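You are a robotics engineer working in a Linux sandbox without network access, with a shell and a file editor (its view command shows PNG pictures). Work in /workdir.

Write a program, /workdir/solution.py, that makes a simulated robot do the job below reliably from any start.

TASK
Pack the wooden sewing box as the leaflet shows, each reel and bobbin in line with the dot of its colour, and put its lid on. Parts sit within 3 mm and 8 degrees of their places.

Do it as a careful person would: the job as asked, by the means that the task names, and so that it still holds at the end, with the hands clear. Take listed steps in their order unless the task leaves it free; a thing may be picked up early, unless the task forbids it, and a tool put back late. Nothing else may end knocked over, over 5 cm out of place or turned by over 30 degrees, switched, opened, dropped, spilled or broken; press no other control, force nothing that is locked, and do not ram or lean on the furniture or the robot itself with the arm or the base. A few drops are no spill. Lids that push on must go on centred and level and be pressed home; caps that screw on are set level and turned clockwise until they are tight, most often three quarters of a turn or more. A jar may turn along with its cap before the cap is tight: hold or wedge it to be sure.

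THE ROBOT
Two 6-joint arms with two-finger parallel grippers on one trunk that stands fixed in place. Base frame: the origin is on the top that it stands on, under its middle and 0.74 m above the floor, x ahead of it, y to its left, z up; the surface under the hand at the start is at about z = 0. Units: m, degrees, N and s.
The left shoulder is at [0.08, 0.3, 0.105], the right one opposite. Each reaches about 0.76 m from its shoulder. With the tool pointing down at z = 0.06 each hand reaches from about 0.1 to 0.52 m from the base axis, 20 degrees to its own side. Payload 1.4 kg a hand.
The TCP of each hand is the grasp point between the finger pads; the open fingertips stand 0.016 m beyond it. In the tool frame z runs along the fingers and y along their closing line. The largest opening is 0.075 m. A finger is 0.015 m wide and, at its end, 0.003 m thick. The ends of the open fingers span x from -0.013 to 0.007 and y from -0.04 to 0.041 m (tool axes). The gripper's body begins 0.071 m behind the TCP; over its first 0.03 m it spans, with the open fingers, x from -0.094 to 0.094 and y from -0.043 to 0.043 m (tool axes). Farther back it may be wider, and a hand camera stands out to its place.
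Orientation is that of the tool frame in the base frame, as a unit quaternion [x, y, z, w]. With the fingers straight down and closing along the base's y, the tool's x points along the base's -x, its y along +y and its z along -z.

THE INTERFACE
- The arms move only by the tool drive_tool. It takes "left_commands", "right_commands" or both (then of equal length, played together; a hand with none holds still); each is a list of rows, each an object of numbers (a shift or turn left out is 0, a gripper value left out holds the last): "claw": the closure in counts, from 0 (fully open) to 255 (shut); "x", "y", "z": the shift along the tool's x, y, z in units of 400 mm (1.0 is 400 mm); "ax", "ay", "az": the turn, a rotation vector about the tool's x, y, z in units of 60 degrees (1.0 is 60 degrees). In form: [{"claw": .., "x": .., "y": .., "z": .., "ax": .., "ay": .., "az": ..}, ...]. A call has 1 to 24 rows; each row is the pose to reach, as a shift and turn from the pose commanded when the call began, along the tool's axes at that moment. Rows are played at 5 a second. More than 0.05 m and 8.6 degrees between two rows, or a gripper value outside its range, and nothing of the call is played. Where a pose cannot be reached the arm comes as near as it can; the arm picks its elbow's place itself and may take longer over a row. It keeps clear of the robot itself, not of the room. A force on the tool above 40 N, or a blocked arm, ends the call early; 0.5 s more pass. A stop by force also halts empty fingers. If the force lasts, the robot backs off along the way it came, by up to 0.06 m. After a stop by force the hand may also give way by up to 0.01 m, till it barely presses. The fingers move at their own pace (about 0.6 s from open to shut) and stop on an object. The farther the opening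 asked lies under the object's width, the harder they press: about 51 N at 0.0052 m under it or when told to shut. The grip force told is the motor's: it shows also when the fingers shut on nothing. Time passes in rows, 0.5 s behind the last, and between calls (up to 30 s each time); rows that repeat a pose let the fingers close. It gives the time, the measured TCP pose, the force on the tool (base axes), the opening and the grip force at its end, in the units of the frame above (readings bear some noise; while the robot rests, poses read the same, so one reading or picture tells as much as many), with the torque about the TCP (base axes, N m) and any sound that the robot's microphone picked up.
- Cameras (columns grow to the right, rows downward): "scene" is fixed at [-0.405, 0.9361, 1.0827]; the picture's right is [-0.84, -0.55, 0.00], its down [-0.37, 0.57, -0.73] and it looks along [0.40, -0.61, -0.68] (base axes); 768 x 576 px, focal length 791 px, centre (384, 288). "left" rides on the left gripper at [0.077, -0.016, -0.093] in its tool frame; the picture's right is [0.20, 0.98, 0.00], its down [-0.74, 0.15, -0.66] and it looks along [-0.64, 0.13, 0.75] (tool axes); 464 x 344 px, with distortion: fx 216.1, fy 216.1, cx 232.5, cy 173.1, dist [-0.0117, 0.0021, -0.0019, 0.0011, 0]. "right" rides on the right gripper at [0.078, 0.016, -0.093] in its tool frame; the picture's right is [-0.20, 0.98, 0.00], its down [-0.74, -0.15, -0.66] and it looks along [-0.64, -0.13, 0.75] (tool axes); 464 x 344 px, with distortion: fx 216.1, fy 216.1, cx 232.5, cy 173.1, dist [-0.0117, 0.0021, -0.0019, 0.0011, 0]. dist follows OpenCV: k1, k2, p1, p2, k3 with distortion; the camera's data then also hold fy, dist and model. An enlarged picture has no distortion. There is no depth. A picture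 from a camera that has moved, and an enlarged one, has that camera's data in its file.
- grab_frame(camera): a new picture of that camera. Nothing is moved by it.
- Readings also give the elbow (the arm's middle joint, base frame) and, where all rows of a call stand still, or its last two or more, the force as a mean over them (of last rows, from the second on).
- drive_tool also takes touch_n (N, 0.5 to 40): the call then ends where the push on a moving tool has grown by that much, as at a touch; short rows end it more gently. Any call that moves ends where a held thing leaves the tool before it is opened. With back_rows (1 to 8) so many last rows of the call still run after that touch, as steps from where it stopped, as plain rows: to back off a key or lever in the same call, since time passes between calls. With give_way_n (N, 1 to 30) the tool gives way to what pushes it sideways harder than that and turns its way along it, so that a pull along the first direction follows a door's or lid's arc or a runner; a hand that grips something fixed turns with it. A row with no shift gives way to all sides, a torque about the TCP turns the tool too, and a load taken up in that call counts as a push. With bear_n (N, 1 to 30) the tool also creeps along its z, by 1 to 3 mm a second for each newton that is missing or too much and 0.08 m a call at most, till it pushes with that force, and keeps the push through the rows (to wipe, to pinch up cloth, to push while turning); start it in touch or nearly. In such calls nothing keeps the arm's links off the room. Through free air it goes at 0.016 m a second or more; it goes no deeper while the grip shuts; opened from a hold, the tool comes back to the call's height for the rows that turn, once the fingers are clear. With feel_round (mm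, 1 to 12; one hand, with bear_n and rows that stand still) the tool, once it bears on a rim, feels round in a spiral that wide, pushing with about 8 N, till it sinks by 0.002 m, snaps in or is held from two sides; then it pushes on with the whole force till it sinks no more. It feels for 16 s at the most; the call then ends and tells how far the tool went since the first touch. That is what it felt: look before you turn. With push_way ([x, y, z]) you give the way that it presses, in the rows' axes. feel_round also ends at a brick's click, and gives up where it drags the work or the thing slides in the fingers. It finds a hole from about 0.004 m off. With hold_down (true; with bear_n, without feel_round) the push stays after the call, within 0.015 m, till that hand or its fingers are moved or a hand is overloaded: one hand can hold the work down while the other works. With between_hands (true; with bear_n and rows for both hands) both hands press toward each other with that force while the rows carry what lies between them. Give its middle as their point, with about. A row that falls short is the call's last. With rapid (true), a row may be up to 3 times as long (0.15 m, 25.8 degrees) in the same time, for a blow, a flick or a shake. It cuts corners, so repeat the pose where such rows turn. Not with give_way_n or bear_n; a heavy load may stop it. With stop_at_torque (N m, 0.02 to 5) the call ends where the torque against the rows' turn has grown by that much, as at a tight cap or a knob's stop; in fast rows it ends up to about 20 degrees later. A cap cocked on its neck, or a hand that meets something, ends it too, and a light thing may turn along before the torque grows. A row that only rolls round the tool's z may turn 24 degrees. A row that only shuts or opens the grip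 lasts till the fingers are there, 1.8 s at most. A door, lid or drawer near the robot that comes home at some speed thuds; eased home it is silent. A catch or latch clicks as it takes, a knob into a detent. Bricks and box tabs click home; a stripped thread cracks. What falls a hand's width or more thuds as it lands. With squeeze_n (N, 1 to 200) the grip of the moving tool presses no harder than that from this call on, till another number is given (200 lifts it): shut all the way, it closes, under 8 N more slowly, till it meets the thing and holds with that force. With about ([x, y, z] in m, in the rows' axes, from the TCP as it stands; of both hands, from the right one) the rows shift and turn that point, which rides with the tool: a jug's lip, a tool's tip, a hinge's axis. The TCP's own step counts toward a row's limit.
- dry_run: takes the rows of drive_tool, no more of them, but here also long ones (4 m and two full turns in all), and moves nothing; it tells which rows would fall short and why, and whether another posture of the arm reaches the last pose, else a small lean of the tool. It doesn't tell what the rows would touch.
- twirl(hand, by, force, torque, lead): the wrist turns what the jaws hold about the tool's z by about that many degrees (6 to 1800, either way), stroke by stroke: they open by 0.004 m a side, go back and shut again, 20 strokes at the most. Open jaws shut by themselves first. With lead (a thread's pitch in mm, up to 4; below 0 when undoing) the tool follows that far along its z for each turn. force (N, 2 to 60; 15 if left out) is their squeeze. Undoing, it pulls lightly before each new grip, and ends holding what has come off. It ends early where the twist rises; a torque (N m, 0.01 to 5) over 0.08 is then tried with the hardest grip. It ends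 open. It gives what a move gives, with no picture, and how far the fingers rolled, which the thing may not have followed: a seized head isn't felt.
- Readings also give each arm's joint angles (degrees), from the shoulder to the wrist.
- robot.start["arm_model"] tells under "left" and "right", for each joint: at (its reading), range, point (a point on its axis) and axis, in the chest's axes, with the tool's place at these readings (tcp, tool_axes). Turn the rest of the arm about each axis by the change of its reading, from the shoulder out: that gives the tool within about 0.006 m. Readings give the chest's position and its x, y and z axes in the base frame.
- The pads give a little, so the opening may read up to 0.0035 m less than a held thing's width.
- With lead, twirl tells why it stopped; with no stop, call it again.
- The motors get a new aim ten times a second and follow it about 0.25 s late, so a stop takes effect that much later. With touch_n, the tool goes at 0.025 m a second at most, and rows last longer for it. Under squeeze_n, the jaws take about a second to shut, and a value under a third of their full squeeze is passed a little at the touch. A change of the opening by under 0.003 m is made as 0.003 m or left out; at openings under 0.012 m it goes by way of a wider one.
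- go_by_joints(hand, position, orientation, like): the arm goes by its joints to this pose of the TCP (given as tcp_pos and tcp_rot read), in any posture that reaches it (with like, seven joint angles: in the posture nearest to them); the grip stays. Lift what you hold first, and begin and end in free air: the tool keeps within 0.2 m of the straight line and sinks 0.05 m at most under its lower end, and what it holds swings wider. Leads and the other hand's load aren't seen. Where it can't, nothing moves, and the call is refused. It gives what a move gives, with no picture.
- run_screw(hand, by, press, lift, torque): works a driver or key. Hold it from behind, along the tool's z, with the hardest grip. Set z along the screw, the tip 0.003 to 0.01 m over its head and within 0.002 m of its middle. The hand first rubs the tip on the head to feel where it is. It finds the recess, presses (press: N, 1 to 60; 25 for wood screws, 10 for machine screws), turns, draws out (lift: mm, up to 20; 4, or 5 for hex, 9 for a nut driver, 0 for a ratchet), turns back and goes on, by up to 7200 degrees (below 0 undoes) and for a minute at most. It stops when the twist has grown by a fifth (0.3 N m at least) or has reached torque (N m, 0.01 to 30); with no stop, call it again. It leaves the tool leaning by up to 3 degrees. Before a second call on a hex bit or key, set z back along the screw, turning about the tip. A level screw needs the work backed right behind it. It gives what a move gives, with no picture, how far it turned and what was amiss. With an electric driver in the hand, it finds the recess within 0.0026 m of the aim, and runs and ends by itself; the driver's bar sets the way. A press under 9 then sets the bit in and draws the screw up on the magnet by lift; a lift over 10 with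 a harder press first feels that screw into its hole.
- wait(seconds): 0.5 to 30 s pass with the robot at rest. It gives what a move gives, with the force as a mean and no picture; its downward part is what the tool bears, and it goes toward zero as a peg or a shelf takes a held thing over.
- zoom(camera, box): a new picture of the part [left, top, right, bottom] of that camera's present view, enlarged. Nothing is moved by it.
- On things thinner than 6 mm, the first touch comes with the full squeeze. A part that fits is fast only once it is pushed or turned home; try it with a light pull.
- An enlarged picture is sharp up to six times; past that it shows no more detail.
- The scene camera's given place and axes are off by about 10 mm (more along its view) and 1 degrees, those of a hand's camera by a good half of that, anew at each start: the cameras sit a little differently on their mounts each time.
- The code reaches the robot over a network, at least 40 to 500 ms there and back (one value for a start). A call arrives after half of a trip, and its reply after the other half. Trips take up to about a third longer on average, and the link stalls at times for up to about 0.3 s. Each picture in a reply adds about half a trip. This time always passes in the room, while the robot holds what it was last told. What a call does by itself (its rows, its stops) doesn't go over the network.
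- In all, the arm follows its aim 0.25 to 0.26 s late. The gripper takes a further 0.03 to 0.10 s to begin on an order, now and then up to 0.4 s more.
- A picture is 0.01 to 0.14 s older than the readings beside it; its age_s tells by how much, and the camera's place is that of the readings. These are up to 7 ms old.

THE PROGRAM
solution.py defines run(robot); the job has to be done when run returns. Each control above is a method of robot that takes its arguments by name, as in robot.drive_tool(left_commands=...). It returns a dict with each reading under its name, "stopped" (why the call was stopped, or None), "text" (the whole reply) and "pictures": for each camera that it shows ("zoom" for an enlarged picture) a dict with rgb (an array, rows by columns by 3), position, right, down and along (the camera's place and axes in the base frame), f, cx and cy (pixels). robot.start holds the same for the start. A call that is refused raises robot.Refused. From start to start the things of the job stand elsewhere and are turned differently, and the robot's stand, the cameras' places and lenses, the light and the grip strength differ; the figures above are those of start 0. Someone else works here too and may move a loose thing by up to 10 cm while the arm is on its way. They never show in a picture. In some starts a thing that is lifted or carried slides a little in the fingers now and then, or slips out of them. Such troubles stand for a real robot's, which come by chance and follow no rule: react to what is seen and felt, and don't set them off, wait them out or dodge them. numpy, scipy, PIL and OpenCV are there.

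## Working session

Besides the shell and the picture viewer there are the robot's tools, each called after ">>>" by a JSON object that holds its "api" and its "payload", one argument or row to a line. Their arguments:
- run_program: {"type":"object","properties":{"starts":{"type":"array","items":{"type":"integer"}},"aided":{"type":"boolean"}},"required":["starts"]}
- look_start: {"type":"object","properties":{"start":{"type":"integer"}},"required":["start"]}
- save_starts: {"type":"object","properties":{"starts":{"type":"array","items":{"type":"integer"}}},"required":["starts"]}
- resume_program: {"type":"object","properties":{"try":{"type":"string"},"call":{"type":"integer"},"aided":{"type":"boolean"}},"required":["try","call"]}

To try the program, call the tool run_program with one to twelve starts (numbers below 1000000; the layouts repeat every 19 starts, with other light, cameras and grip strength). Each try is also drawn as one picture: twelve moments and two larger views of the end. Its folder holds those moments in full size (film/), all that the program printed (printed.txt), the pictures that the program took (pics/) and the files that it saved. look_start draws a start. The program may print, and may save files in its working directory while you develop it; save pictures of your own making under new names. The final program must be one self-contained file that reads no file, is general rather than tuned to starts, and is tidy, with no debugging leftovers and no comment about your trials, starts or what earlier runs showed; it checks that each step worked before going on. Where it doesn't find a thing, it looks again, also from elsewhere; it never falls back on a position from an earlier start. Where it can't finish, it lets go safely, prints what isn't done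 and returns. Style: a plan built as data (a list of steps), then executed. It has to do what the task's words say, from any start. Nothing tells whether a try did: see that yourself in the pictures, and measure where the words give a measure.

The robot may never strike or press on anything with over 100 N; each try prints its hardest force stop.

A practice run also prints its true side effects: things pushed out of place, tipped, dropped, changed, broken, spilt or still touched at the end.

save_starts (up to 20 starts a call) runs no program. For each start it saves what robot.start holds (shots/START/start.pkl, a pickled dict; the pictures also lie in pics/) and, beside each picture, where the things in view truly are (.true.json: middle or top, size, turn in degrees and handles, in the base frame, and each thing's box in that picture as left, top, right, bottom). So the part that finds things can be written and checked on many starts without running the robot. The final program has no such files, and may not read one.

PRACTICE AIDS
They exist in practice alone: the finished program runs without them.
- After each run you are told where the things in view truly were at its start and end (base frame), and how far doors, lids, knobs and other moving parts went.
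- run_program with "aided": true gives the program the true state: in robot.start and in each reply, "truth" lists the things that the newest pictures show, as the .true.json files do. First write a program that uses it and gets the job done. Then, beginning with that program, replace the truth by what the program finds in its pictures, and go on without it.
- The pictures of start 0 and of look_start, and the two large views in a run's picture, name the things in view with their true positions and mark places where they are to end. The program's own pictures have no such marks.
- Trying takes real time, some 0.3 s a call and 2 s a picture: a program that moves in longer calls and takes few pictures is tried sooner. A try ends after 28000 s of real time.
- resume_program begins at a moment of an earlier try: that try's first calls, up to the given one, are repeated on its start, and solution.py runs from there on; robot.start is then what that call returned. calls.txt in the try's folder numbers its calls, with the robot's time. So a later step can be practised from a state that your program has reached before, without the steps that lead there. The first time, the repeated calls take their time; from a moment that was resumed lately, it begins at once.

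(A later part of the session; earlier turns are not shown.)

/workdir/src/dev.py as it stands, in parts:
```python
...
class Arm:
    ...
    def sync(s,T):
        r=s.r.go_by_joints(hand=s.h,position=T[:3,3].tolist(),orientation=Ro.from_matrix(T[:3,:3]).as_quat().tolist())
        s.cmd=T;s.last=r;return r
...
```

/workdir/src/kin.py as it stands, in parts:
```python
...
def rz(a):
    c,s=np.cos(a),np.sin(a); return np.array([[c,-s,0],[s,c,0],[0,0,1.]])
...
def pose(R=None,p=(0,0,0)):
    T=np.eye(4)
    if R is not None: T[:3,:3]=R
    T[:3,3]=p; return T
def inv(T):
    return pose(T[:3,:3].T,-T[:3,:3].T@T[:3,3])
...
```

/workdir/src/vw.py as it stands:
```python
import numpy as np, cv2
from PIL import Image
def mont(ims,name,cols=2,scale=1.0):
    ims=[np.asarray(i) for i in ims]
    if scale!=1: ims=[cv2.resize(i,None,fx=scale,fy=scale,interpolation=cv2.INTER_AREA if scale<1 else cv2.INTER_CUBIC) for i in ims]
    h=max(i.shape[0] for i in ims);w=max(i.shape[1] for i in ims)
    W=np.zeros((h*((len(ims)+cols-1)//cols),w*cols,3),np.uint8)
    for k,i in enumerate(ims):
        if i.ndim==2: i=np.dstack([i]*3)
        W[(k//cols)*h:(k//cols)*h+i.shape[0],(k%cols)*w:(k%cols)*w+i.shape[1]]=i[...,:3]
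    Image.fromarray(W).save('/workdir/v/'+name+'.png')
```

```bash
cd /workdir; cat > src/vis.py <<'E'
import cv2
from kin import *

PAINT = dict(wall=(165, 110, 70), beech=(228, 195, 145), felt=(52, 70, 70), table=(195, 195, 195), board=(140, 95, 65),
             lid=(190, 125, 75), white=(235, 235, 235), black=(50, 50, 55), red=(200, 45, 50), blue=(55, 100, 205),
             yellow=(225, 185, 35), pink=(245, 140, 195), green=(50, 130, 70), purple=(115, 55, 190), brass=(200, 145, 30),
             chalk=(140, 185, 245), steel=(190, 175, 170), grip=(55, 55, 58), bore=(70, 50, 35))


def unit(v):
    return v / (np.linalg.norm(v, axis=-1, keepdims=True) + 1e-12)


def apply(T, P):
    return np.asarray(P) @ T[:3, :3].T + T[:3, 3]


def twist(d, pivot):
    """The motion that shifts by d[:3] and turns by the rotation vector d[3:] about pivot."""
    R = Ro.from_rotvec(d[3:]).as_matrix()
    return pose(R, d[:3] + pivot - R @ pivot)


def untwist(T, pivot):
    return np.r_[apply(T, pivot) - pivot, Ro.from_matrix(T[:3, :3]).as_rotvec()]


class Shape:
    """A rigid thing made of blocks (x0, x1, y0, y1, z0, z1, paint) and upright rounds
    (x, y, z0, z1, r0, r1, bore, paint), all in mm."""

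    def __init__(self, blocks=(), rounds=(), pitch=2.0):
        self.blocks = np.array([b[:6] for b in blocks], float).reshape(-1, 3, 2) / 1000
        self.rounds = np.array([r[:7] for r in rounds], float).reshape(-1, 7) / 1000
        self.paint = np.array([PAINT[s[-1]] for s in (*blocks, *rounds)], float)
        points, ways, pitch = [], [], pitch / 1000
        for b in self.blocks:
            for k in range(3):
                n = int(np.clip((b[k, 1] - b[k, 0]) / pitch + 0.37, 1, 60))
                for i in b[k - 1]:
                    for j in b[k - 2]:
                        P = np.zeros((n, 3))
                        P[:, k], P[:, k - 1], P[:, k - 2] = b[k, 0] + (np.arange(n) + 0.5) / n * (b[k, 1] - b[k, 0]), i, j
                        points.append(P), ways.append(np.tile(np.eye(3)[k], (n, 1)))
        flanks = []
        for x, y, z0, z1, r0, r1, bore in self.rounds:
            for z, r in ((z0, r0), (z1, r1), (z0, bore), (z1, bore)):
                if r > 0 and (z == z1 or z1 - z0 > 3e-4):
                    n = int(max(10, 2 * np.pi * r / pitch + 0.37))
                    a = np.arange(n) * 2 * np.pi / n
                    points.append(np.c_[x + r * np.cos(a), y + r * np.sin(a), np.full(n, z)])
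                    ways.append(np.c_[-np.sin(a), np.cos(a), 0 * a])
            n = int((z1 - z0) / pitch * 1.5 + 0.37)
            flanks += [(x, y, z0 + t * (z1 - z0), r0 + t * (r1 - r0), (r1 - r0) / (z1 - z0)) for t in (np.arange(n) + 0.5) / max(n, 1)]
        self.points, self.ways, self.flanks = np.vstack(points), np.vstack(ways), np.array(flanks).reshape(-1, 5)
        self.lo, self.hi = self.points.min(0), self.points.max(0)
        self.centre, self.radius = (self.lo + self.hi) / 2, np.linalg.norm(self.hi - self.lo) / 2

    def edges(self, eye):
        """Points on the creases and on the outline as seen from eye, and the edges' directions there."""
        x, y, z, r, k = self.flanks.T
        far = np.hypot(eye[0] - x, eye[1] - y)
        half = np.arccos(np.clip((r + k * (eye[2] - z)) / (far + 1e-9), -1, 1))
        points, ways = [self.points], [self.ways]
        for a in np.arctan2(eye[1] - y, eye[0] - x) + np.array([half, -half]):
            points.append(np.c_[x + r * np.cos(a), y + r * np.sin(a), z])
            ways.append(unit(np.c_[k * np.cos(a), k * np.sin(a), np.ones(len(a))]))
        return np.vstack(points), np.vstack(ways)

    def hit(self, eye, rays):
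        """Distance, face number, normal and paint where each ray first meets the shape."""
        n, nb = len(rays), len(self.blocks)
        rays = np.where(np.abs(rays) < 1e-9, 1e-9, rays)
        each = np.arange(n)
        depth, face, normal = np.full(n, np.inf), np.zeros(n, int), np.zeros((n, 3))
        for i, b in enumerate(self.blocks):
            t0, t1 = (b[:, 0] - eye) / rays, (b[:, 1] - eye) / rays
            near, far = np.minimum(t0, t1), np.maximum(t0, t1)
            t = np.maximum(np.maximum(near[:, 0], near[:, 1]), near[:, 2])
            j = each[(t < np.minimum(np.minimum(far[:, 0], far[:, 1]), far[:, 2])) & (t > 0) & (t < depth)]
            axis = near[j].argmax(1)
            depth[j], face[j], normal[j] = t[j], 4 * i + axis, -np.sign(rays[j]) * np.eye(3)[axis]
        for i, (x, y, z0, z1, r0, r1, bore) in enumerate(self.rounds, nb):
            o = eye - (x, y, (z0 + z1) / 2)
            j = each[o @ o - (rays @ o) ** 2 < max(r0, r1) ** 2 + (z1 - z0) ** 2 / 4]
            if not len(j):
                continue
            D, k = rays[j], (r1 - r0) / (z1 - z0)
            tests = []
            for r, slope, root, kind in ((((r0 + r1) / 2 + k * o[2]), k, -1, 0), (bore, 0, 1, 1))[:1 + (bore > 0)]:
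                a = D[:, 0] ** 2 + D[:, 1] ** 2 - (slope * D[:, 2]) ** 2
                b = D[:, :2] @ o[:2] - r * slope * D[:, 2]
                disc = b * b - a * (o[:2] @ o[:2] - r * r)
                t = (-b + root * np.sqrt(np.abs(disc))) / (a + 1e-18)
                P = o + t[:, None] * D
                rho = np.hypot(P[:, 0], P[:, 1])
                tests.append((t, (disc > 0) & (np.abs(P[:, 2]) < (z1 - z0) / 2), kind, unit(np.c_[-root * P[:, :2], -slope * rho])))
            up = 1 if o[2] > 0 else -1
            t = (up * (z1 - z0) / 2 - o[2]) / D[:, 2]
            rho = np.hypot(o[0] + t * D[:, 0], o[1] + t * D[:, 1])
            tests.append((t, (rho >= bore) & (rho < (r1 if up > 0 else r0)), 2, np.tile((0.0, 0.0, up), (len(j), 1))))
            for t, good, kind, N in tests:
                good &= (t > 0) & (t < depth[j])
                depth[j[good]], face[j[good]], normal[j[good]] = t[good], 4 * i + kind, N[good]
        return depth, face, normal, self.paint[face // 4]


class Body:
    def __init__(self, shape, T):
        self.shape, self.T = shape, T

    @property
    def centre(self):
        return apply(self.T, self.shape.centre)


TABLE = Body(Shape([(-100, 800, -900, 1200, -30, 0, 'table')]), np.eye(4))


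class View:
    """A pinhole picture; T is the camera's pose (x right, y down, z along)."""

    def __init__(self, pic):
        self.rgb, self.f, self.c = pic['rgb'], pic['f'], np.array([pic['cx'], pic['cy']]) - 0.5
        self.T = pose(Ro.from_matrix(np.c_[pic['right'], pic['down'], pic['along']]).as_matrix(), pic['position'])
        if 'dist' in pic:
            K = np.array([[self.f, 0, self.c[0]], [0, pic['fy'], self.c[1]], [0, 0, 1]])
            self.rgb = cv2.undistort(self.rgb, K, np.array(pic['dist']))
        self.smooth = cv2.GaussianBlur(self.rgb.astype(np.float32), (0, 0), 0.6)
        self.size = np.array(self.rgb.shape[1::-1])
        self.hidden = np.zeros(self.rgb.shape[:2], np.uint8)

    def project(self, P):
        Q = apply(inv(self.T), P)
        return Q[..., :2] / np.maximum(Q[..., 2:], 1e-3) * self.f + self.c

    def rays(self, uv):
        return unit(np.concatenate([(uv - self.c) / self.f, np.ones((*uv.shape[:-1], 1))], -1)) @ self.T[:3, :3].T

    def shows(self, uv, rim=3):
        inside = ((uv > rim) & (uv < self.size - 1 - rim)).all(-1)
        u = np.clip(np.round(uv), 0, self.size - 1).astype(int)
        return inside & (self.hidden[u[..., 1], u[..., 0]] == 0)

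    def colours(self, uv):
        flat = np.asarray(uv, np.float32).reshape(-1, 2)
        pad = np.zeros((-len(flat) % 256, 2), np.float32)
        out = cv2.remap(self.smooth, np.vstack([flat, pad]).reshape(-1, 256, 2), None, cv2.INTER_LINEAR, borderMode=cv2.BORDER_REPLICATE)
        return out.reshape(-1, 3)[:len(flat)].reshape(*np.shape(uv)[:-1], 3)


def cast(eye, rays, bodies):
    """What each ray meets first: distance, which body, a face number and the colour it should have."""
    n = len(rays)
    depth, who, face, colour = np.full(n, 9.0), np.full(n, -1), np.zeros(n, int), np.full((n, 3), 150.0)
    for i, body in enumerate(bodies):
        o = eye - body.centre
        j = np.flatnonzero(o @ o - (rays @ o) ** 2 < body.shape.radius ** 2)
        if len(j):
            t, f, N, paint = body.shape.hit(apply(inv(body.T), eye), rays[j] @ body.T[:3, :3])
            near = t < depth[j]
            j = j[near]
            depth[j], who[j], face[j] = t[near], i, 1000 * (i + 1) + f[near]
            colour[j] = paint[near] * (0.58 + 0.42 * np.clip(N[near] @ body.T[2, :3], -0.3, 1))[:, None]
    return depth, who, face, colour


class Edges:
    """The edges of some bodies that a view should show, with the colours to either side."""

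    def __init__(self, view, bodies, others=(), most=900, clear=1.5):
        eye, P, W = view.T[:3, 3], [], []
        for body in bodies:
            p, w = body.shape.edges(apply(inv(body.T), eye))
            P.append(apply(body.T, p)), W.append(w @ body.T[:3, :3].T)
        P, W = np.vstack(P), np.vstack(W)
        uv = view.project(P)
        way = view.project(P + 1e-4 * W) - uv
        index = np.flatnonzero(view.shows(uv) & (np.linalg.norm(way, axis=1) * np.linalg.norm(P - eye, axis=1) > 2e-5 * view.f))
        if len(index) > 3 * most:
            index = index[np.linspace(0, len(index) - 1, 3 * most).astype(int)]
        P, uv, normal = P[index], uv[index], unit(way[index]) @ [[0, 1], [-1, 0]]
        probes = uv + np.array([-clear, -0.15, 0.15, clear])[:, None, None] * normal
        depth, _, face, colour = cast(eye, view.rays(probes).reshape(-1, 3), [*bodies, *others])
        depth, face, colour = depth.reshape(4, -1), face.reshape(4, -1), colour.reshape(4, -1, 3)
        far = np.linalg.norm(P - eye, axis=1)
        step = colour[3] - colour[0]
        good = (face[0] == face[1]) & (face[2] == face[3]) & (face[1] != face[2]) & (np.linalg.norm(step, axis=1) > 25)
        good &= np.abs(depth[1:3].min(0) - far) < 0.0015 + 3 * far / view.f
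        self.index, self.P, self.normal, self.step = index[good], P[good], normal[good], step[good]
        self.sides = colour[::3, good]

    def response(self, view, P, reach):
        """How well each place along each edge's normal, half a pixel apart, shows the expected step."""
        s = np.arange(-2 * reach - 2, 2 * reach + 3) / 2
        uv = view.project(P)[:, None] + s[:, None] * self.normal[:, None]
        along = (self.normal @ [[0, 1], [-1, 0]])[:, None]
        profile = (view.colours(uv - along) + view.colours(uv) + view.colours(uv + along)) / 3
        change = profile[:, 4:] - profile[:, :-4]
        size = np.linalg.norm(change, axis=2)
        agree = (change * unit(self.step)[:, None]).sum(2)
        return np.maximum(agree, 0) * np.clip(agree / (size + 1e-6), 0, 1) * view.shows(uv[:, 2:-2], 1)

    def offsets(self, view, P, reach):
        """The offset along each normal of the best edge nearby, and a weight for it."""
        R = self.response(view, P, reach + 1)
        s = np.arange(R.shape[1]) / 2 - reach - 1
        peak = np.zeros(R.shape, bool)
        peak[:, 1:-1] = (R[:, 1:-1] >= R[:, :-2]) & (R[:, 1:-1] > R[:, 2:])
        k = np.clip((peak * R * np.exp(-0.5 * (s / reach) ** 2)).argmax(1), 1, len(s) - 2)
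        a, b, c = (R[np.arange(len(R)), k + i] for i in (-1, 0, 1))
        weight = peak[np.arange(len(R)), k] * np.clip((b - 6) / 40, 0, 1)
        return s[k] + np.clip(0.25 * (a - c) / (a - 2 * b + c - 1e-6), -0.25, 0.25), weight

    def jacobian(self, view, P, pivot):
        """Pixels along each normal for a shift and a turn about pivot."""
        Q = apply(inv(view.T), P)
        g = np.c_[self.normal, -(self.normal * Q[:, :2]).sum(1) / Q[:, 2]] * (view.f / Q[:, 2:]) @ view.T[:3, :3].T
        return np.c_[g, np.cross(P - pivot, g)]


def search(view, edges, pivot, cov, rng):
    """The motion within the prior cov that brings most edges onto edges of the picture."""
    pick = np.unique(np.linspace(0, len(edges.P) - 1, 350).astype(int))
    J = edges.jacobian(view, edges.P, pivot)[pick]
    spread = np.sqrt(np.percentile(np.einsum('ij,jk,ik->i', J, cov, J), 90))
    reach = int(np.clip(3 * spread, 4, 70))
    R = edges.response(view, edges.P, reach)[pick]
    R = (R / (R + 0.25 * np.linalg.norm(edges.step[pick], axis=1)[:, None])).astype(np.float32)
    L = np.linalg.cholesky(cov + 1e-14 * np.eye(6))
    JL = (J @ L).astype(np.float32)
    best, width = np.zeros((1, 6)), 1.1
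    for stage in range(7):
        blur = max(0.8, min(spread / 2.5, 6) * 0.65 ** stage)
        table = np.pad(cv2.GaussianBlur(R, (int(8 * blur) * 2 + 1, 1), 2 * blur) * max(1, blur ** 0.7), ((0, 0), (1, 1)))
        tried = np.vstack([best, best[rng.integers(len(best), size=2500 if stage == 0 else 700)]
                           + width * rng.standard_normal((2500 if stage == 0 else 700, 6))])
        k = np.clip(tried.astype(np.float32) @ JL.T * 2 + (2 * reach + 1.5), 0, 4 * reach + 2).astype(np.int32)
        score = table.ravel()[k + np.arange(len(J)) * table.shape[1]].mean(1) - 0.002 * (tried ** 2).sum(1)
        best, width = tried[np.argsort(-score)[:max(3, 40 >> stage)]], 0.4 * 0.62 ** stage
    return L @ best[0]


class Fit:
    """Moves bodies, all as one, onto their edges in a view, under a Gaussian prior on a twist about pivot.
    motion is the move found, cov its covariance and score the share of the edges that the picture shows there."""

    def __init__(self, view, bodies, others, pivot, cov, rough=True):
        rng, d, prior = np.random.default_rng(0), np.zeros(6), np.linalg.inv(cov + 1e-14 * np.eye(6))
        self.motion, self.cov, self.score, self.count, self.info = np.eye(4), cov, 0.0, 0, np.zeros((6, 6))
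        for stage, reaches in enumerate(((), (3, 3, 2), (2, 2, 1.5))[not rough:], not rough):
            M = twist(d, pivot)
            moved = [Body(b.shape, M @ b.T) for b in bodies]
            edges = Edges(view, moved, others)
            if len(edges.P) < 12:
                return
            rest = apply(inv(M), edges.P)
            if stage == 0:
                d = search(view, edges, pivot, cov, rng)
            for reach in reaches:
                P = apply(twist(d, pivot), rest)
                miss, weight = edges.offsets(view, P, int(np.ceil(reach)))
                J, step = edges.jacobian(view, P, pivot + d[:3]), np.zeros(6)
                for _ in range(4):
                    w = weight / (1 + ((miss - J @ step) / (0.3 * reach)) ** 2) ** 2 / 0.6 ** 2
                    self.info = J.T @ (J * w[:, None])
                    step = np.linalg.solve(self.info + prior, J.T @ (w * miss) - prior @ d)
                d = untwist(twist(step, pivot + d[:3]) @ twist(d, pivot), pivot)
        self.motion, self.cov, self.twist = twist(d, pivot), np.linalg.inv(self.info + prior), d
        self.edges, self.miss, self.weight = edges, miss - J @ step, weight
        self.score, self.count = float(np.mean((weight > 0.1) & (np.abs(self.miss) < 1))), len(miss)


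def spread(mm, degrees):
    return np.diag(np.r_[np.broadcast_to(mm, 3) / 1000, np.radians(np.broadcast_to(degrees, 3))] ** 2)
E
cat >> src/vw.py <<'E'
def overlay(view,bodies,others=(),k=2,col=(0,255,0),im=None):
    from vis import Edges
    if im is None: im=cv2.resize(view.rgb,None,fx=k,fy=k,interpolation=cv2.INTER_CUBIC)
    e=Edges(view,bodies,others,most=3000)
    for u in view.project(e.P): cv2.circle(im,tuple(np.round(((u+.5)*k-.5)*16).astype(int).tolist()),12,col,-1,cv2.LINE_AA,4)
    return im
def load(path):
    import json
    d=json.load(open(path+'.json'));d['rgb']=np.array(Image.open(path+'.png').convert('RGB'));return d
E
cat > boxm.py <<'E'
import sys; sys.path.insert(0,'src')
from vis import *
P0=dict(wx=131,wy=88,floor=8,x0=-108,pitch=37,pegy=51,pegr=3.3,pegh=30,pegc=2,pegt=1.7,shx=56,shy=-36,shz=30,piny=-55,pinr=2.5,pinh=38,pinc=1.5,pint=1.2,doty=-41,dotr=4.5,
 tx=-34,ty=-2,tr=28.5,ti=25.5,th=14,cx=100,cy=51,cr=24,ci=21,ch=18,mx=100,my=6,mr=9,mh=28,mr2=6,mh2=36,mh3=41,mt=2.7,sx=100,sy=-27,sr=12,si=9,sh=26,
 kx=100,ky=-63,kl=24.5,kw=9,kil=21.5,kiw=5.5,kh=24,gx=64.5,gi=3.3,go=6.7,gy=83,gh=56,H=68,X=138,Y=95)
def make(p):
    g=type('P',(),p);F=g.floor
    B=[(-g.X,g.X,-g.Y,-g.wy,0,g.H,'wall'),(-g.X,g.X,g.wy,g.Y,0,g.H,'wall'),(-g.X,-g.wx,-g.wy,g.wy,0,g.H,'wall'),(g.wx,g.X,-g.wy,g.wy,0,g.H,'wall'),
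       (-g.wx,g.wx,-g.wy,g.wy,1,F,'felt'),(-g.wx,g.shx,-g.wy,g.shy,F,g.shz,'beech')]
    for s in (-1,1):
        B+=[(g.kx-g.kl,g.kx+g.kl,*sorted((g.ky+s*g.kiw,g.ky+s*g.kw)),F,g.kh,'beech'),(*sorted((g.kx+s*g.kil,g.kx+s*g.kl)),g.ky-g.kiw,g.ky+g.kiw,F,g.kh,'beech')]
        for t in (-1,1): B+=[(*sorted((g.gx+s*g.gi,g.gx+s*g.go)),*sorted((t*g.gy,t*g.wy)),F,g.gh,'wall')]
    R=[(g.tx,g.ty,F,g.th,g.tr,g.tr,g.ti,'beech'),(g.cx,g.cy,F,g.ch,g.cr,g.cr,g.ci,'beech'),(g.sx,g.sy,F,g.sh,g.sr,g.sr,g.si,'beech'),
       (g.mx,g.my,F,g.mh,g.mr,g.mr,0,'beech'),(g.mx,g.my,g.mh,g.mh2,g.mr2,g.mr2,0,'beech'),(g.mx,g.my,g.mh2,g.mh3,g.mr2,g.mt,0,'beech')]
    for i,c in enumerate(['white','black','red','blue','yellow']):
        x=g.x0+i*g.pitch
        R+=[(x,g.pegy,F,g.pegh-g.pegc,g.pegr,g.pegr,0,'beech'),(x,g.pegy,g.pegh-g.pegc,g.pegh,g.pegr,g.pegt,0,'beech'),
            (x,g.piny,g.shz,g.pinh-g.pinc,g.pinr,g.pinr,0,'beech'),(x,g.piny,g.pinh-g.pinc,g.pinh,g.pinr,g.pint,0,'beech'),(x,g.doty,g.shz,g.shz+.2,g.dotr,g.dotr,0,c)]
    return Shape(B,R)
E
cat > t.py <<'E'
from boxm import *
from vw import *
import pickle,time
np.set_printoptions(precision=2,suppress=True,linewidth=150)
box=Body(make(P0),pose(rz(-np.pi/2),(0.32,0.138,0)))
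o=pickle.load(open('runs/004_start5/cal1.pkl','rb'))
ims=[]
for i,x in enumerate(o):
    v=View(x['pic']);t=time.time()
    m=cv2.dilate((cv2.GaussianBlur(np.median([y['pic']['rgb'].max(2) for y in o],0),(0,0),1)<62).astype(np.uint8),np.ones((9,9)))
    v.hidden=m;t=time.time()
    f=Fit(v,[box],[TABLE],v.T[:3,3],spread(8,2.5))
    v.T=inv(f.motion)@v.T
    f2=Fit(v,[box],[TABLE],v.T[:3,3],spread(3,1))
    v.T=inv(f2.motion)@v.T
    d=untwist(v.T@inv(View(x['pic']).T),x['pic']['position'])
    print(i,round(f.score,2),round(f2.score,2),f2.count,d[:3]*1000,np.degrees(d[3:]),round(time.time()-t,2))
    ims.append(overlay(v,[box],[TABLE]))
mont([ims[i] for i in (0,1,4,6)],'a',2,0.85)
E
python3 t.py
```

```text
0 0.49 0.49 737 [-0.26 15.92 -5.29] [0.46 2.6  0.68] 0.23
1 0.52 0.52 1170 [0.19 9.53 0.02] [2.23 1.89 0.42] 0.35
2 0.43 0.42 1150 [ 0.39 -6.61 -4.53] [1.91 1.95 1.05] 0.34
3 0.52 0.53 1120 [-6.68  3.91 -0.38] [0.31 2.02 0.78] 0.35
4 0.47 0.47 1226 [ 4.55 -5.69 -5.5 ] [1.6  2.06 0.97] 0.33
5 0.47 0.51 992 [-7.18  6.77 -5.83] [0.52 1.6  0.71] 0.31
6 0.35 0.51 1303 [-5.09 -2.35 -4.34] [2.34 0.67 1.01] 0.37
7 0.47 0.46 1114 [-5.5   1.65  0.5 ] [-0.13  2.33  0.67] 0.34
8 0.53 0.53 751 [-0.61  7.64  0.4 ] [-0.24  3.07  0.15] 0.24
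9 0.71 0.71 828 [ 8.53 -3.16 -1.15] [-0.57  3.13  1.08] 0.25
10 0.55 0.54 205 [ 1.47  6.69 -7.42] [-2.74  1.28 -0.02] 0.1
11 0.53 0.52 677 [-1.35  0.13  0.42] [-0.67  2.79  0.23] 0.22
12 0.48 0.5 983 [ 2.78 11.3  -3.59] [1.11 2.71 0.97] 0.32
13 0.53 0.53 1154 [ 2.29  7.16 -5.2 ] [1.15 2.57 0.29] 0.26
14 0.5 0.51 884 [ 4.12 14.79 -5.68] [-0.64  3.72 -0.25] 0.26
15 0.52 0.52 1054 [-3.16  4.34 -0.92] [0.6  2.94 0.15] 0.26
16 0.39 0.38 456 [ 1.69 -6.07 -6.65] [2.87 2.66 2.  ] 0.15
17 0.59 0.58 593 [ 4.62 -6.17  0.41] [-0.5   3.27  1.28] 0.25
18 0.53 0.53 1095 [-2.49 -2.37 -2.63] [1.92 1.47 1.04] 0.3
19 0.35 0.37 998 [-1.28 -4.18 -6.55] [2.26 1.94 0.82] 0.28
20 0.55 0.55 1054 [-6.95 -2.92 -0.1 ] [0.33 0.66 0.55] 0.21
21 0.45 0.45 1093 [-0.38  8.8  -5.17] [0.47 2.56 0.53] 0.23
22 0.46 0.47 1238 [-0.45 -5.11 -3.37] [1.78 1.17 1.02] 0.26
23 0.55 0.55 1041 [-2.84  3.77  1.31] [1.39 2.43 0.7 ] 0.19
24 0.49 0.49 982 [-2.41 -8.12 -6.08] [1.65 1.2  0.8 ] 0.28
25 0.47 0.48 1072 [-8.2   1.23 -7.26] [-0.67  1.33  0.82] 0.35
26 0.54 0.54 490 [ 5.85 -3.02 -0.25] [-1.1   2.79  1.42] 0.19
27 0.49 0.49 567 [-1.83  5.51 -3.78] [-0.45  3.1   0.42] 0.13
28 0.47 0.46 1309 [-1.33  6.22 -2.86] [0.22 2.96 0.37] 0.33
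29 0.55 0.54 1198 [ 1.49 11.28 -1.13] [1.98 1.83 0.76] 0.35
```

View /workdir/v/a.png

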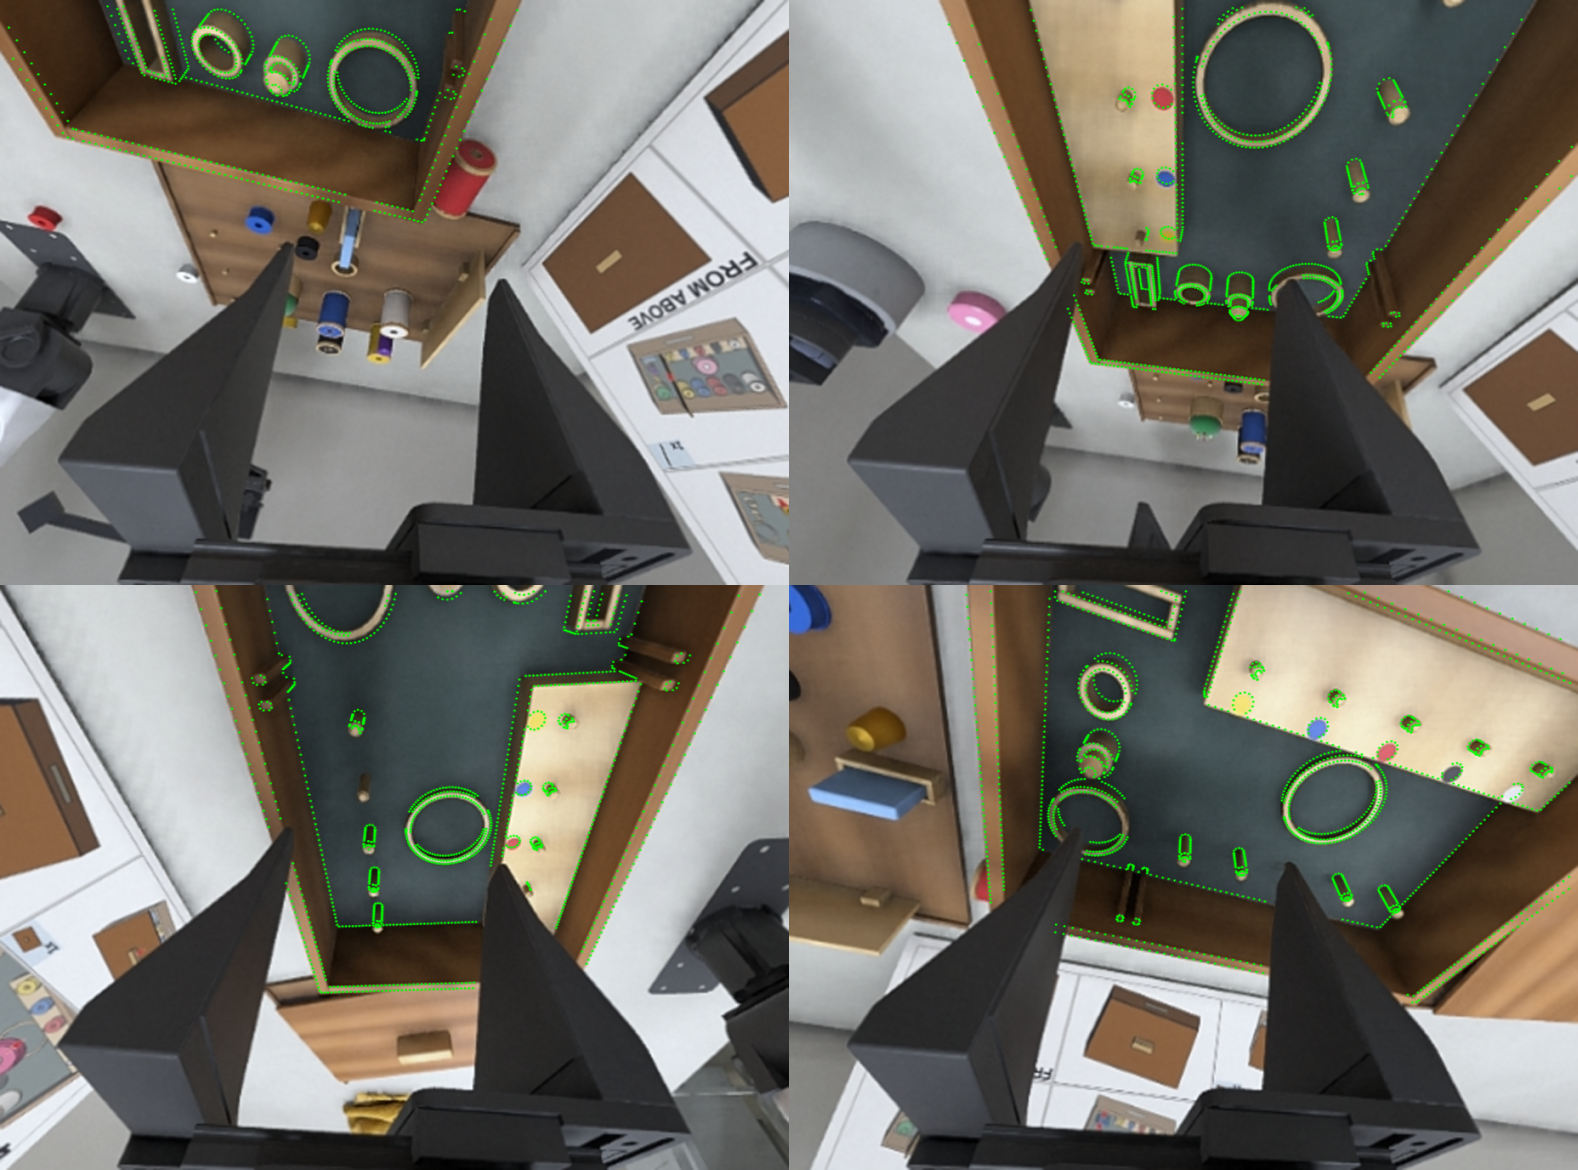

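```bash
cd /workdir; cat > src/ba.py <<'E'
from vis import *
def bundle(make,p,free,views,T_of,others_of,iters=((4,3),(3,3),(2,4)),move='cam',cov=None,sig=3.0,verbose=True):
    """refine model params p[free] and each view's pose (move='cam') or object pose (move='obj')"""
    p=dict(p);p0=dict(p)
    for reach,n in iters:
      for it in range(n):
        S=make(p);Sd=[]
        for k in free:
            for eps in (0.01,-0.01):
                s=make({**p,k:p[k]+eps})
                if len(s.points)==len(S.points) and len(s.flanks)==len(S.flanks): break
            Sd.append((s,eps))
        H=np.eye(len(free))/sig**2;g=-np.array([p[k]-p0[k] for k in free])/sig**2;keep=[];sc=[]
        for i,v in enumerate(views):
            T=T_of[i];b=Body(S,T);e=Edges(v,[b],others_of(i),most=1500)
            if len(e.P)<15: continue
            miss,w=e.offsets(v,e.P,reach);w=w/(1+(miss/(0.35*reach))**2)**2/0.6**2
            piv=b.centre;J=e.jacobian(v,e.P,piv);eye=apply(inv(T),v.T[:3,3])
            K=np.array([((apply(T,s.edges(eye)[0][e.index])-e.P)*J[:,:3]).sum(1)/eps for s,eps in Sd]).T.reshape(len(J),-1)
            A=np.linalg.inv(J.T@(J*w[:,None])+np.linalg.inv(cov if cov is not None else spread(5,2)));B=J.T@(K*w[:,None]);a=J.T@(w*miss)
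            H+=K.T@(K*w[:,None])-B.T@A@B;g+=K.T@(w*miss)-B.T@A@a;keep.append((i,A,B,a,piv));sc.append(np.mean((np.abs(miss)<.5)&(w>.1)))
        d=np.linalg.solve(H,g)*1.3
        for k,x in zip(free,d): p[k]+=x
        for i,A,B,a,piv in keep:
            M=twist(A@(a-B@d),piv)
            if move=='cam': views[i].T=inv(M)@views[i].T
            else: T_of[i]=M@T_of[i]
      if verbose: print(reach,'score',np.round(np.mean(sc),3),np.round(min(sc),2),'step',np.abs(d).max().round(3))
    sd=np.sqrt(np.diag(np.linalg.inv(H)))
    if verbose: print(', '.join(f'{k}={p[k]:.2f}'+(f'(±{s:.2f})' if s>0.1 else '') for k,s in zip(free,sd)))
    return p
E
cat > t.py <<'E'
from boxm import *
from vw import *
from ba import *
import pickle,time
np.set_printoptions(precision=2,suppress=True,linewidth=150)
P0.update(pegh=34,pegy=50,gh=52)
TB=pose(rz(-np.pi/2),(0.32,0.138,0));box=Body(make(P0),TB)
o=pickle.load(open('runs/004_start5/cal1.pkl','rb'))
m=cv2.dilate((np.percentile([y['pic']['rgb'].max(2) for y in o],85,axis=0)<105).astype(np.uint8),np.ones((9,9)))
V=[]
for i,x in enumerate(o):
    v=View(x['pic']);v.hidden=m
    for c in (spread(8,2.5),spread(3,1)):
        f=Fit(v,[box],[TABLE],v.T[:3,3],c);v.T=inv(f.motion)@v.T
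    V.append(v)
v=View(load('runs/003_start5/pics/012_zoom'))
for c in (spread(12,1),spread(4,1),spread(2,.5)):
    f=Fit(v,[box],[TABLE],box.centre,c);v.T=inv(f.motion)@v.T;print(f.score)
V.append(v)
free=[k for k in P0 if k not in('H','X','Y')]
p=bundle(make,P0,free,V,[TB]*len(V),lambda i:[TABLE],iters=((5,6),(3,5),(2,6)))
for k in (13,14,15,16):
    w=View(load(f'runs/003_start5/pics/0{k}_zoom'));w.T=v.T.copy();V.append(w)
p=bundle(make,p,free,V,[TB]*len(V),lambda i:[TABLE],iters=((4,3),(2,6)))
pickle.dump((p,[v.T for v in V]),open('boxfit.pkl','wb'))
box=Body(make(p),TB)
mont([overlay(V[i],[box],[TABLE],k=1) for i in (-1,-2,-3,-4)],'a',2)
E
time python3 t.py
```

```text
0.48722627737226276
0.47160068846815834
0.48244147157190637
5 score 0.605 0.48 step 2.733
3 score 0.469 0.34 step 4.66
2 score 0.622 0.51 step 1.577
wx=130.35, wy=87.18, floor=25.51(±0.28), x0=-108.16, pitch=37.07, pegy=50.00, pegr=3.16, pegh=32.92, pegc=-0.02, pegt=3.22, shx=55.96, shy=-36.19, shz=32.06, piny=-56.11, pinr=2.51, pinh=39.90(±2.12), pinc=-0.40(±2.12), pint=1.20(±3.00), doty=-41.06, dotr=4.29, tx=-34.00(±3.00), ty=-2.00(±3.00), tr=28.50(±3.00), ti=25.50(±3.00), th=14.00(±3.00), cx=100.00(±3.00), cy=51.00(±3.00), cr=24.00(±3.00), ci=21.00(±3.00), ch=18.00(±3.00), mx=100.14, my=5.94, mr=8.45, mh=27.05(±0.12), mr2=5.70, mh2=35.56, mh3=38.63(±0.14), mt=2.76, sx=99.86, sy=-26.09, sr=11.38, si=8.19, sh=24.86(±0.17), kx=100.00(±3.00), ky=-63.00(±3.00), kl=24.50(±3.00), kw=9.00(±3.00), kil=21.50(±3.00), kiw=5.50(±3.00), kh=24.00(±3.00), gx=64.13, gi=3.25, go=6.79, gy=82.23, gh=54.72
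4 score 0.504 0.22 step 5.265
2 score 0.503 0.22 step 1.366
wx=130.28, wy=87.23, floor=32.85(±0.21), x0=-108.05, pitch=37.03, pegy=49.99, pegr=3.18, pegh=33.19, pegc=0.05, pegt=3.16, shx=55.95(±3.00), shy=-36.19(±3.00), shz=33.73(±2.51), piny=-56.49, pinr=2.17, pinh=39.72(±2.12), pinc=-0.22(±2.12), pint=1.20(±3.00), doty=-41.13(±3.00), dotr=4.24(±3.00), tx=-34.00(±3.00), ty=-2.00(±3.00), tr=28.50(±3.00), ti=25.50(±3.00), th=14.00(±3.00), cx=100.00(±3.00), cy=51.00(±3.00), cr=24.00(±3.00), ci=21.00(±3.00), ch=18.00(±3.00), mx=100.13, my=6.03, mr=8.46(±3.00), mh=27.00(±3.00), mr2=5.75, mh2=35.60, mh3=38.65(±0.11), mt=2.77, sx=99.86(±3.00), sy=-26.09(±3.00), sr=11.38(±3.00), si=8.19(±3.00), sh=24.86(±3.00), kx=100.00(±3.00), ky=-63.00(±3.00), kl=24.50(±3.00), kw=9.00(±3.00), kil=21.50(±3.00), kiw=5.50(±3.00), kh=24.00(±3.00), gx=64.10, gi=3.22, go=6.75, gy=82.31, gh=54.75
real	0m41.961s
user	1m14.034s
sys	0m0.619s
```

View /workdir/v/a.png

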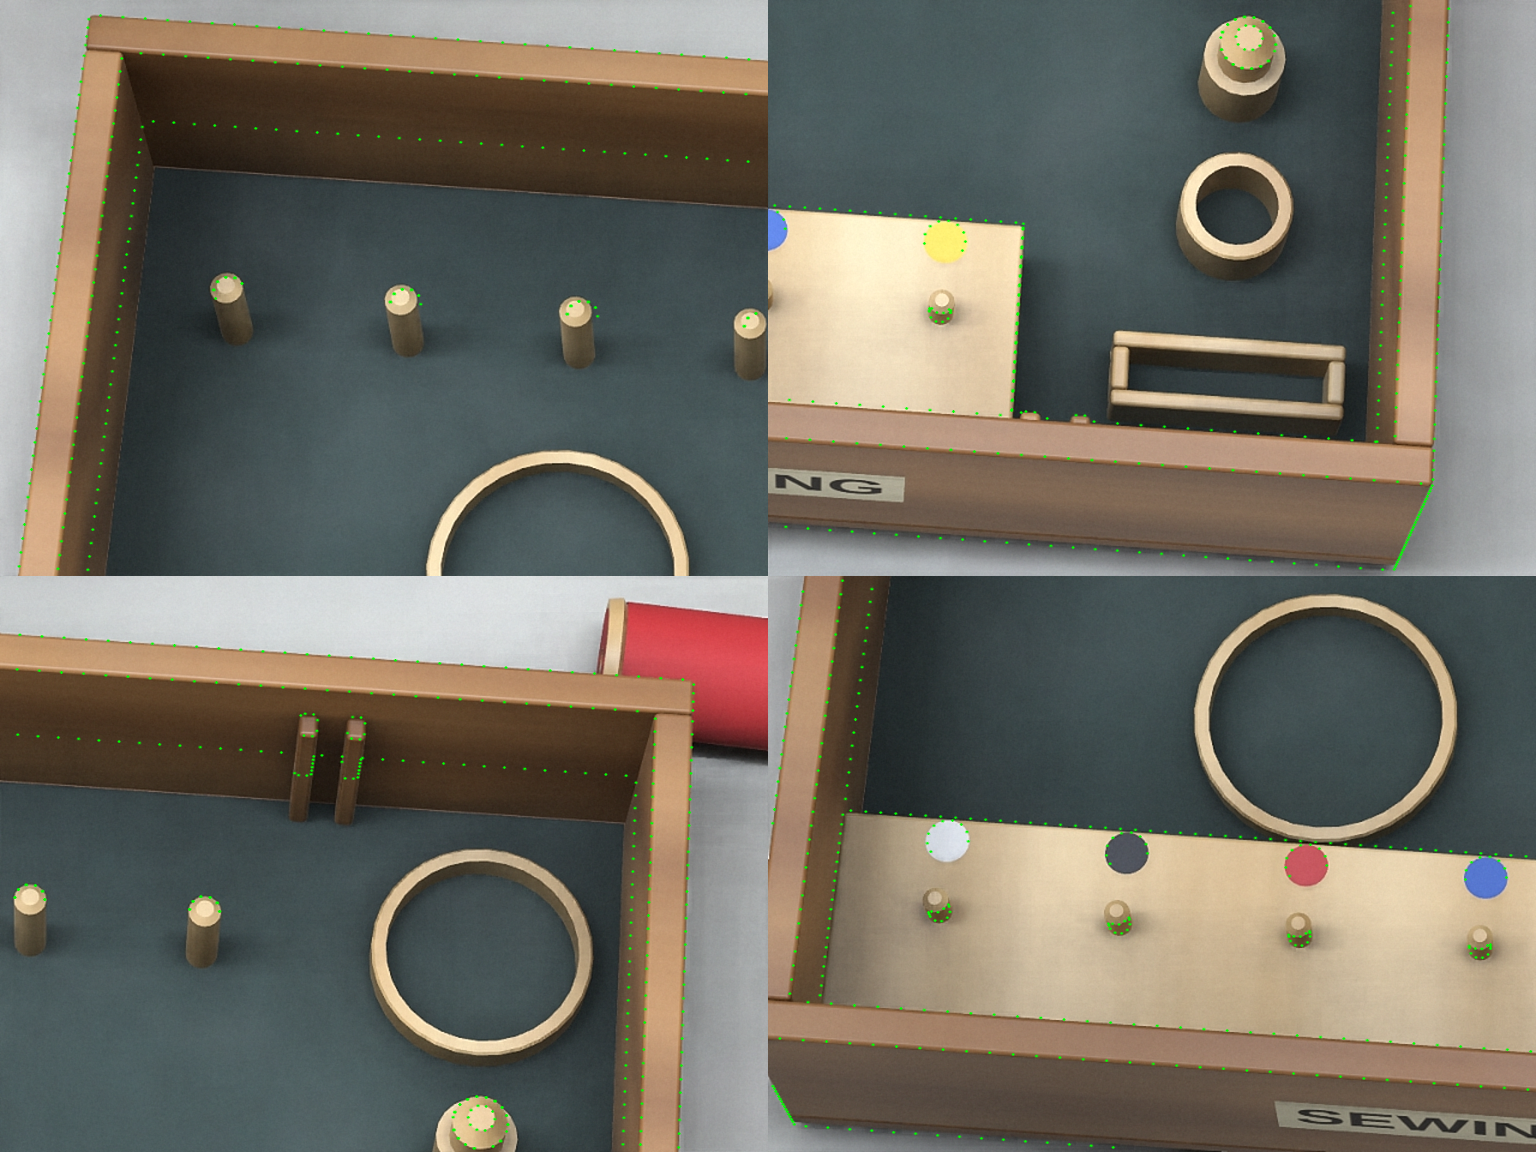

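```bash
cd /workdir; sed -i 's/(0.58 + 0.42 \* np.clip/(0.5 + 0.5 * np.clip/' src/vis.py; cat > t.py <<'E'
from boxm import *
from vw import *
from ba import *
import pickle,time
np.set_printoptions(precision=2,suppress=True,linewidth=150)
P0.update(pegh=35,pegy=50,gh=55,wx=130,wy=87,shz=32,piny=-56,pinh=41,floor=7,mr=8.5,mh=27,mr2=5.7,mh2=35.5,mh3=39,sy=-26,sr=11.4,si=8.4,sh=25,gx=64,gy=82,pegr=3.2)
TB=pose(rz(-np.pi/2),(0.32,0.138,0));box=Body(make(P0),TB)
o=pickle.load(open('runs/004_start5/cal1.pkl','rb'))
m=cv2.dilate((np.percentile([y['pic']['rgb'].max(2) for y in o],85,axis=0)<105).astype(np.uint8),np.ones((9,9)))
V=[]
for i,x in enumerate(o):
    v=View(x['pic']);v.hidden=m
    for c in (spread(8,2.5),spread(3,1)):
        f=Fit(v,[box],[TABLE],v.T[:3,3],c);v.T=inv(f.motion)@v.T
    V.append(v)
v=View(load('runs/003_start5/pics/012_zoom'))
for c in (spread(12,1),spread(4,1),spread(2,.5)):
    f=Fit(v,[box],[TABLE],box.centre,c);v.T=inv(f.motion)@v.T;print(f.score)
V.append(v)
free=[k for k in P0 if k not in('H','X','Y','floor','pegc','pinc','pegt','pint','mh2','mt')]
p=bundle(make,P0,free,V,[TB]*len(V),lambda i:[TABLE],iters=((3,5),(2,5)))
for k in (13,14,15,16):
    w=View(load(f'runs/003_start5/pics/0{k}_zoom'));w.T=v.T.copy();V.append(w)
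p=bundle(make,p,free,V,[TB]*len(V),lambda i:[TABLE],iters=((3,3),(2,4)))
pickle.dump((p,[v.T for v in V]),open('boxfit.pkl','wb'))
box=Body(make(p),TB)
mont([overlay(V[i],[box],[TABLE],k=1) for i in (-1,-2,-3,-4)],'a',2)
E
time python3 t.py
```

```text
0.5851339671564391
0.5720268006700168
0.5716680637049455
3 score 0.633 0.55 step 0.004
2 score 0.631 0.55 step 0.006
wx=130.39, wy=87.16, x0=-108.16, pitch=37.07, pegy=49.98, pegr=3.21, pegh=34.82, shx=55.95, shy=-36.26, shz=32.08, piny=-56.17, pinr=2.56, pinh=41.72, doty=-41.12, dotr=4.29, tx=-34.01, ty=-2.00, tr=27.69, ti=24.58, th=14.19, cx=100.21, cy=52.04, cr=23.72, ci=20.51, ch=16.18, mx=100.21, my=5.91, mr=8.48, mh=26.52, mr2=5.67, mh3=38.60(±0.13), sx=100.13, sy=-26.14, sr=11.59, si=8.40, sh=24.30, kx=100.08, ky=-62.17, kl=23.92, kw=7.87, kil=20.67, kiw=4.77, kh=22.02, gx=64.15, gi=3.25, go=6.77, gy=82.29, gh=54.67
3 score 0.618 0.48 step 0.022
2 score 0.617 0.46 step 0.018
wx=130.29, wy=87.14, x0=-108.11, pitch=37.04, pegy=50.02, pegr=3.28, pegh=34.83, shx=55.95, shy=-36.25, shz=32.09, piny=-56.12, pinr=2.56, pinh=41.72, doty=-41.00, dotr=4.37, tx=-34.01, ty=-1.98, tr=27.67, ti=24.62, th=14.19, cx=100.17, cy=52.08, cr=23.71, ci=20.52, ch=16.14, mx=100.12, my=5.99, mr=8.49, mh=26.63, mr2=5.74, mh3=38.57, sx=100.05, sy=-26.11, sr=11.62, si=8.44, sh=24.27, kx=100.05, ky=-62.12, kl=23.85, kw=7.89, kil=20.71, kiw=4.76, kh=22.04, gx=64.12, gi=3.24, go=6.74, gy=82.32, gh=54.60
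real	0m24.837s
user	0m44.670s
sys	0m0.482s
```

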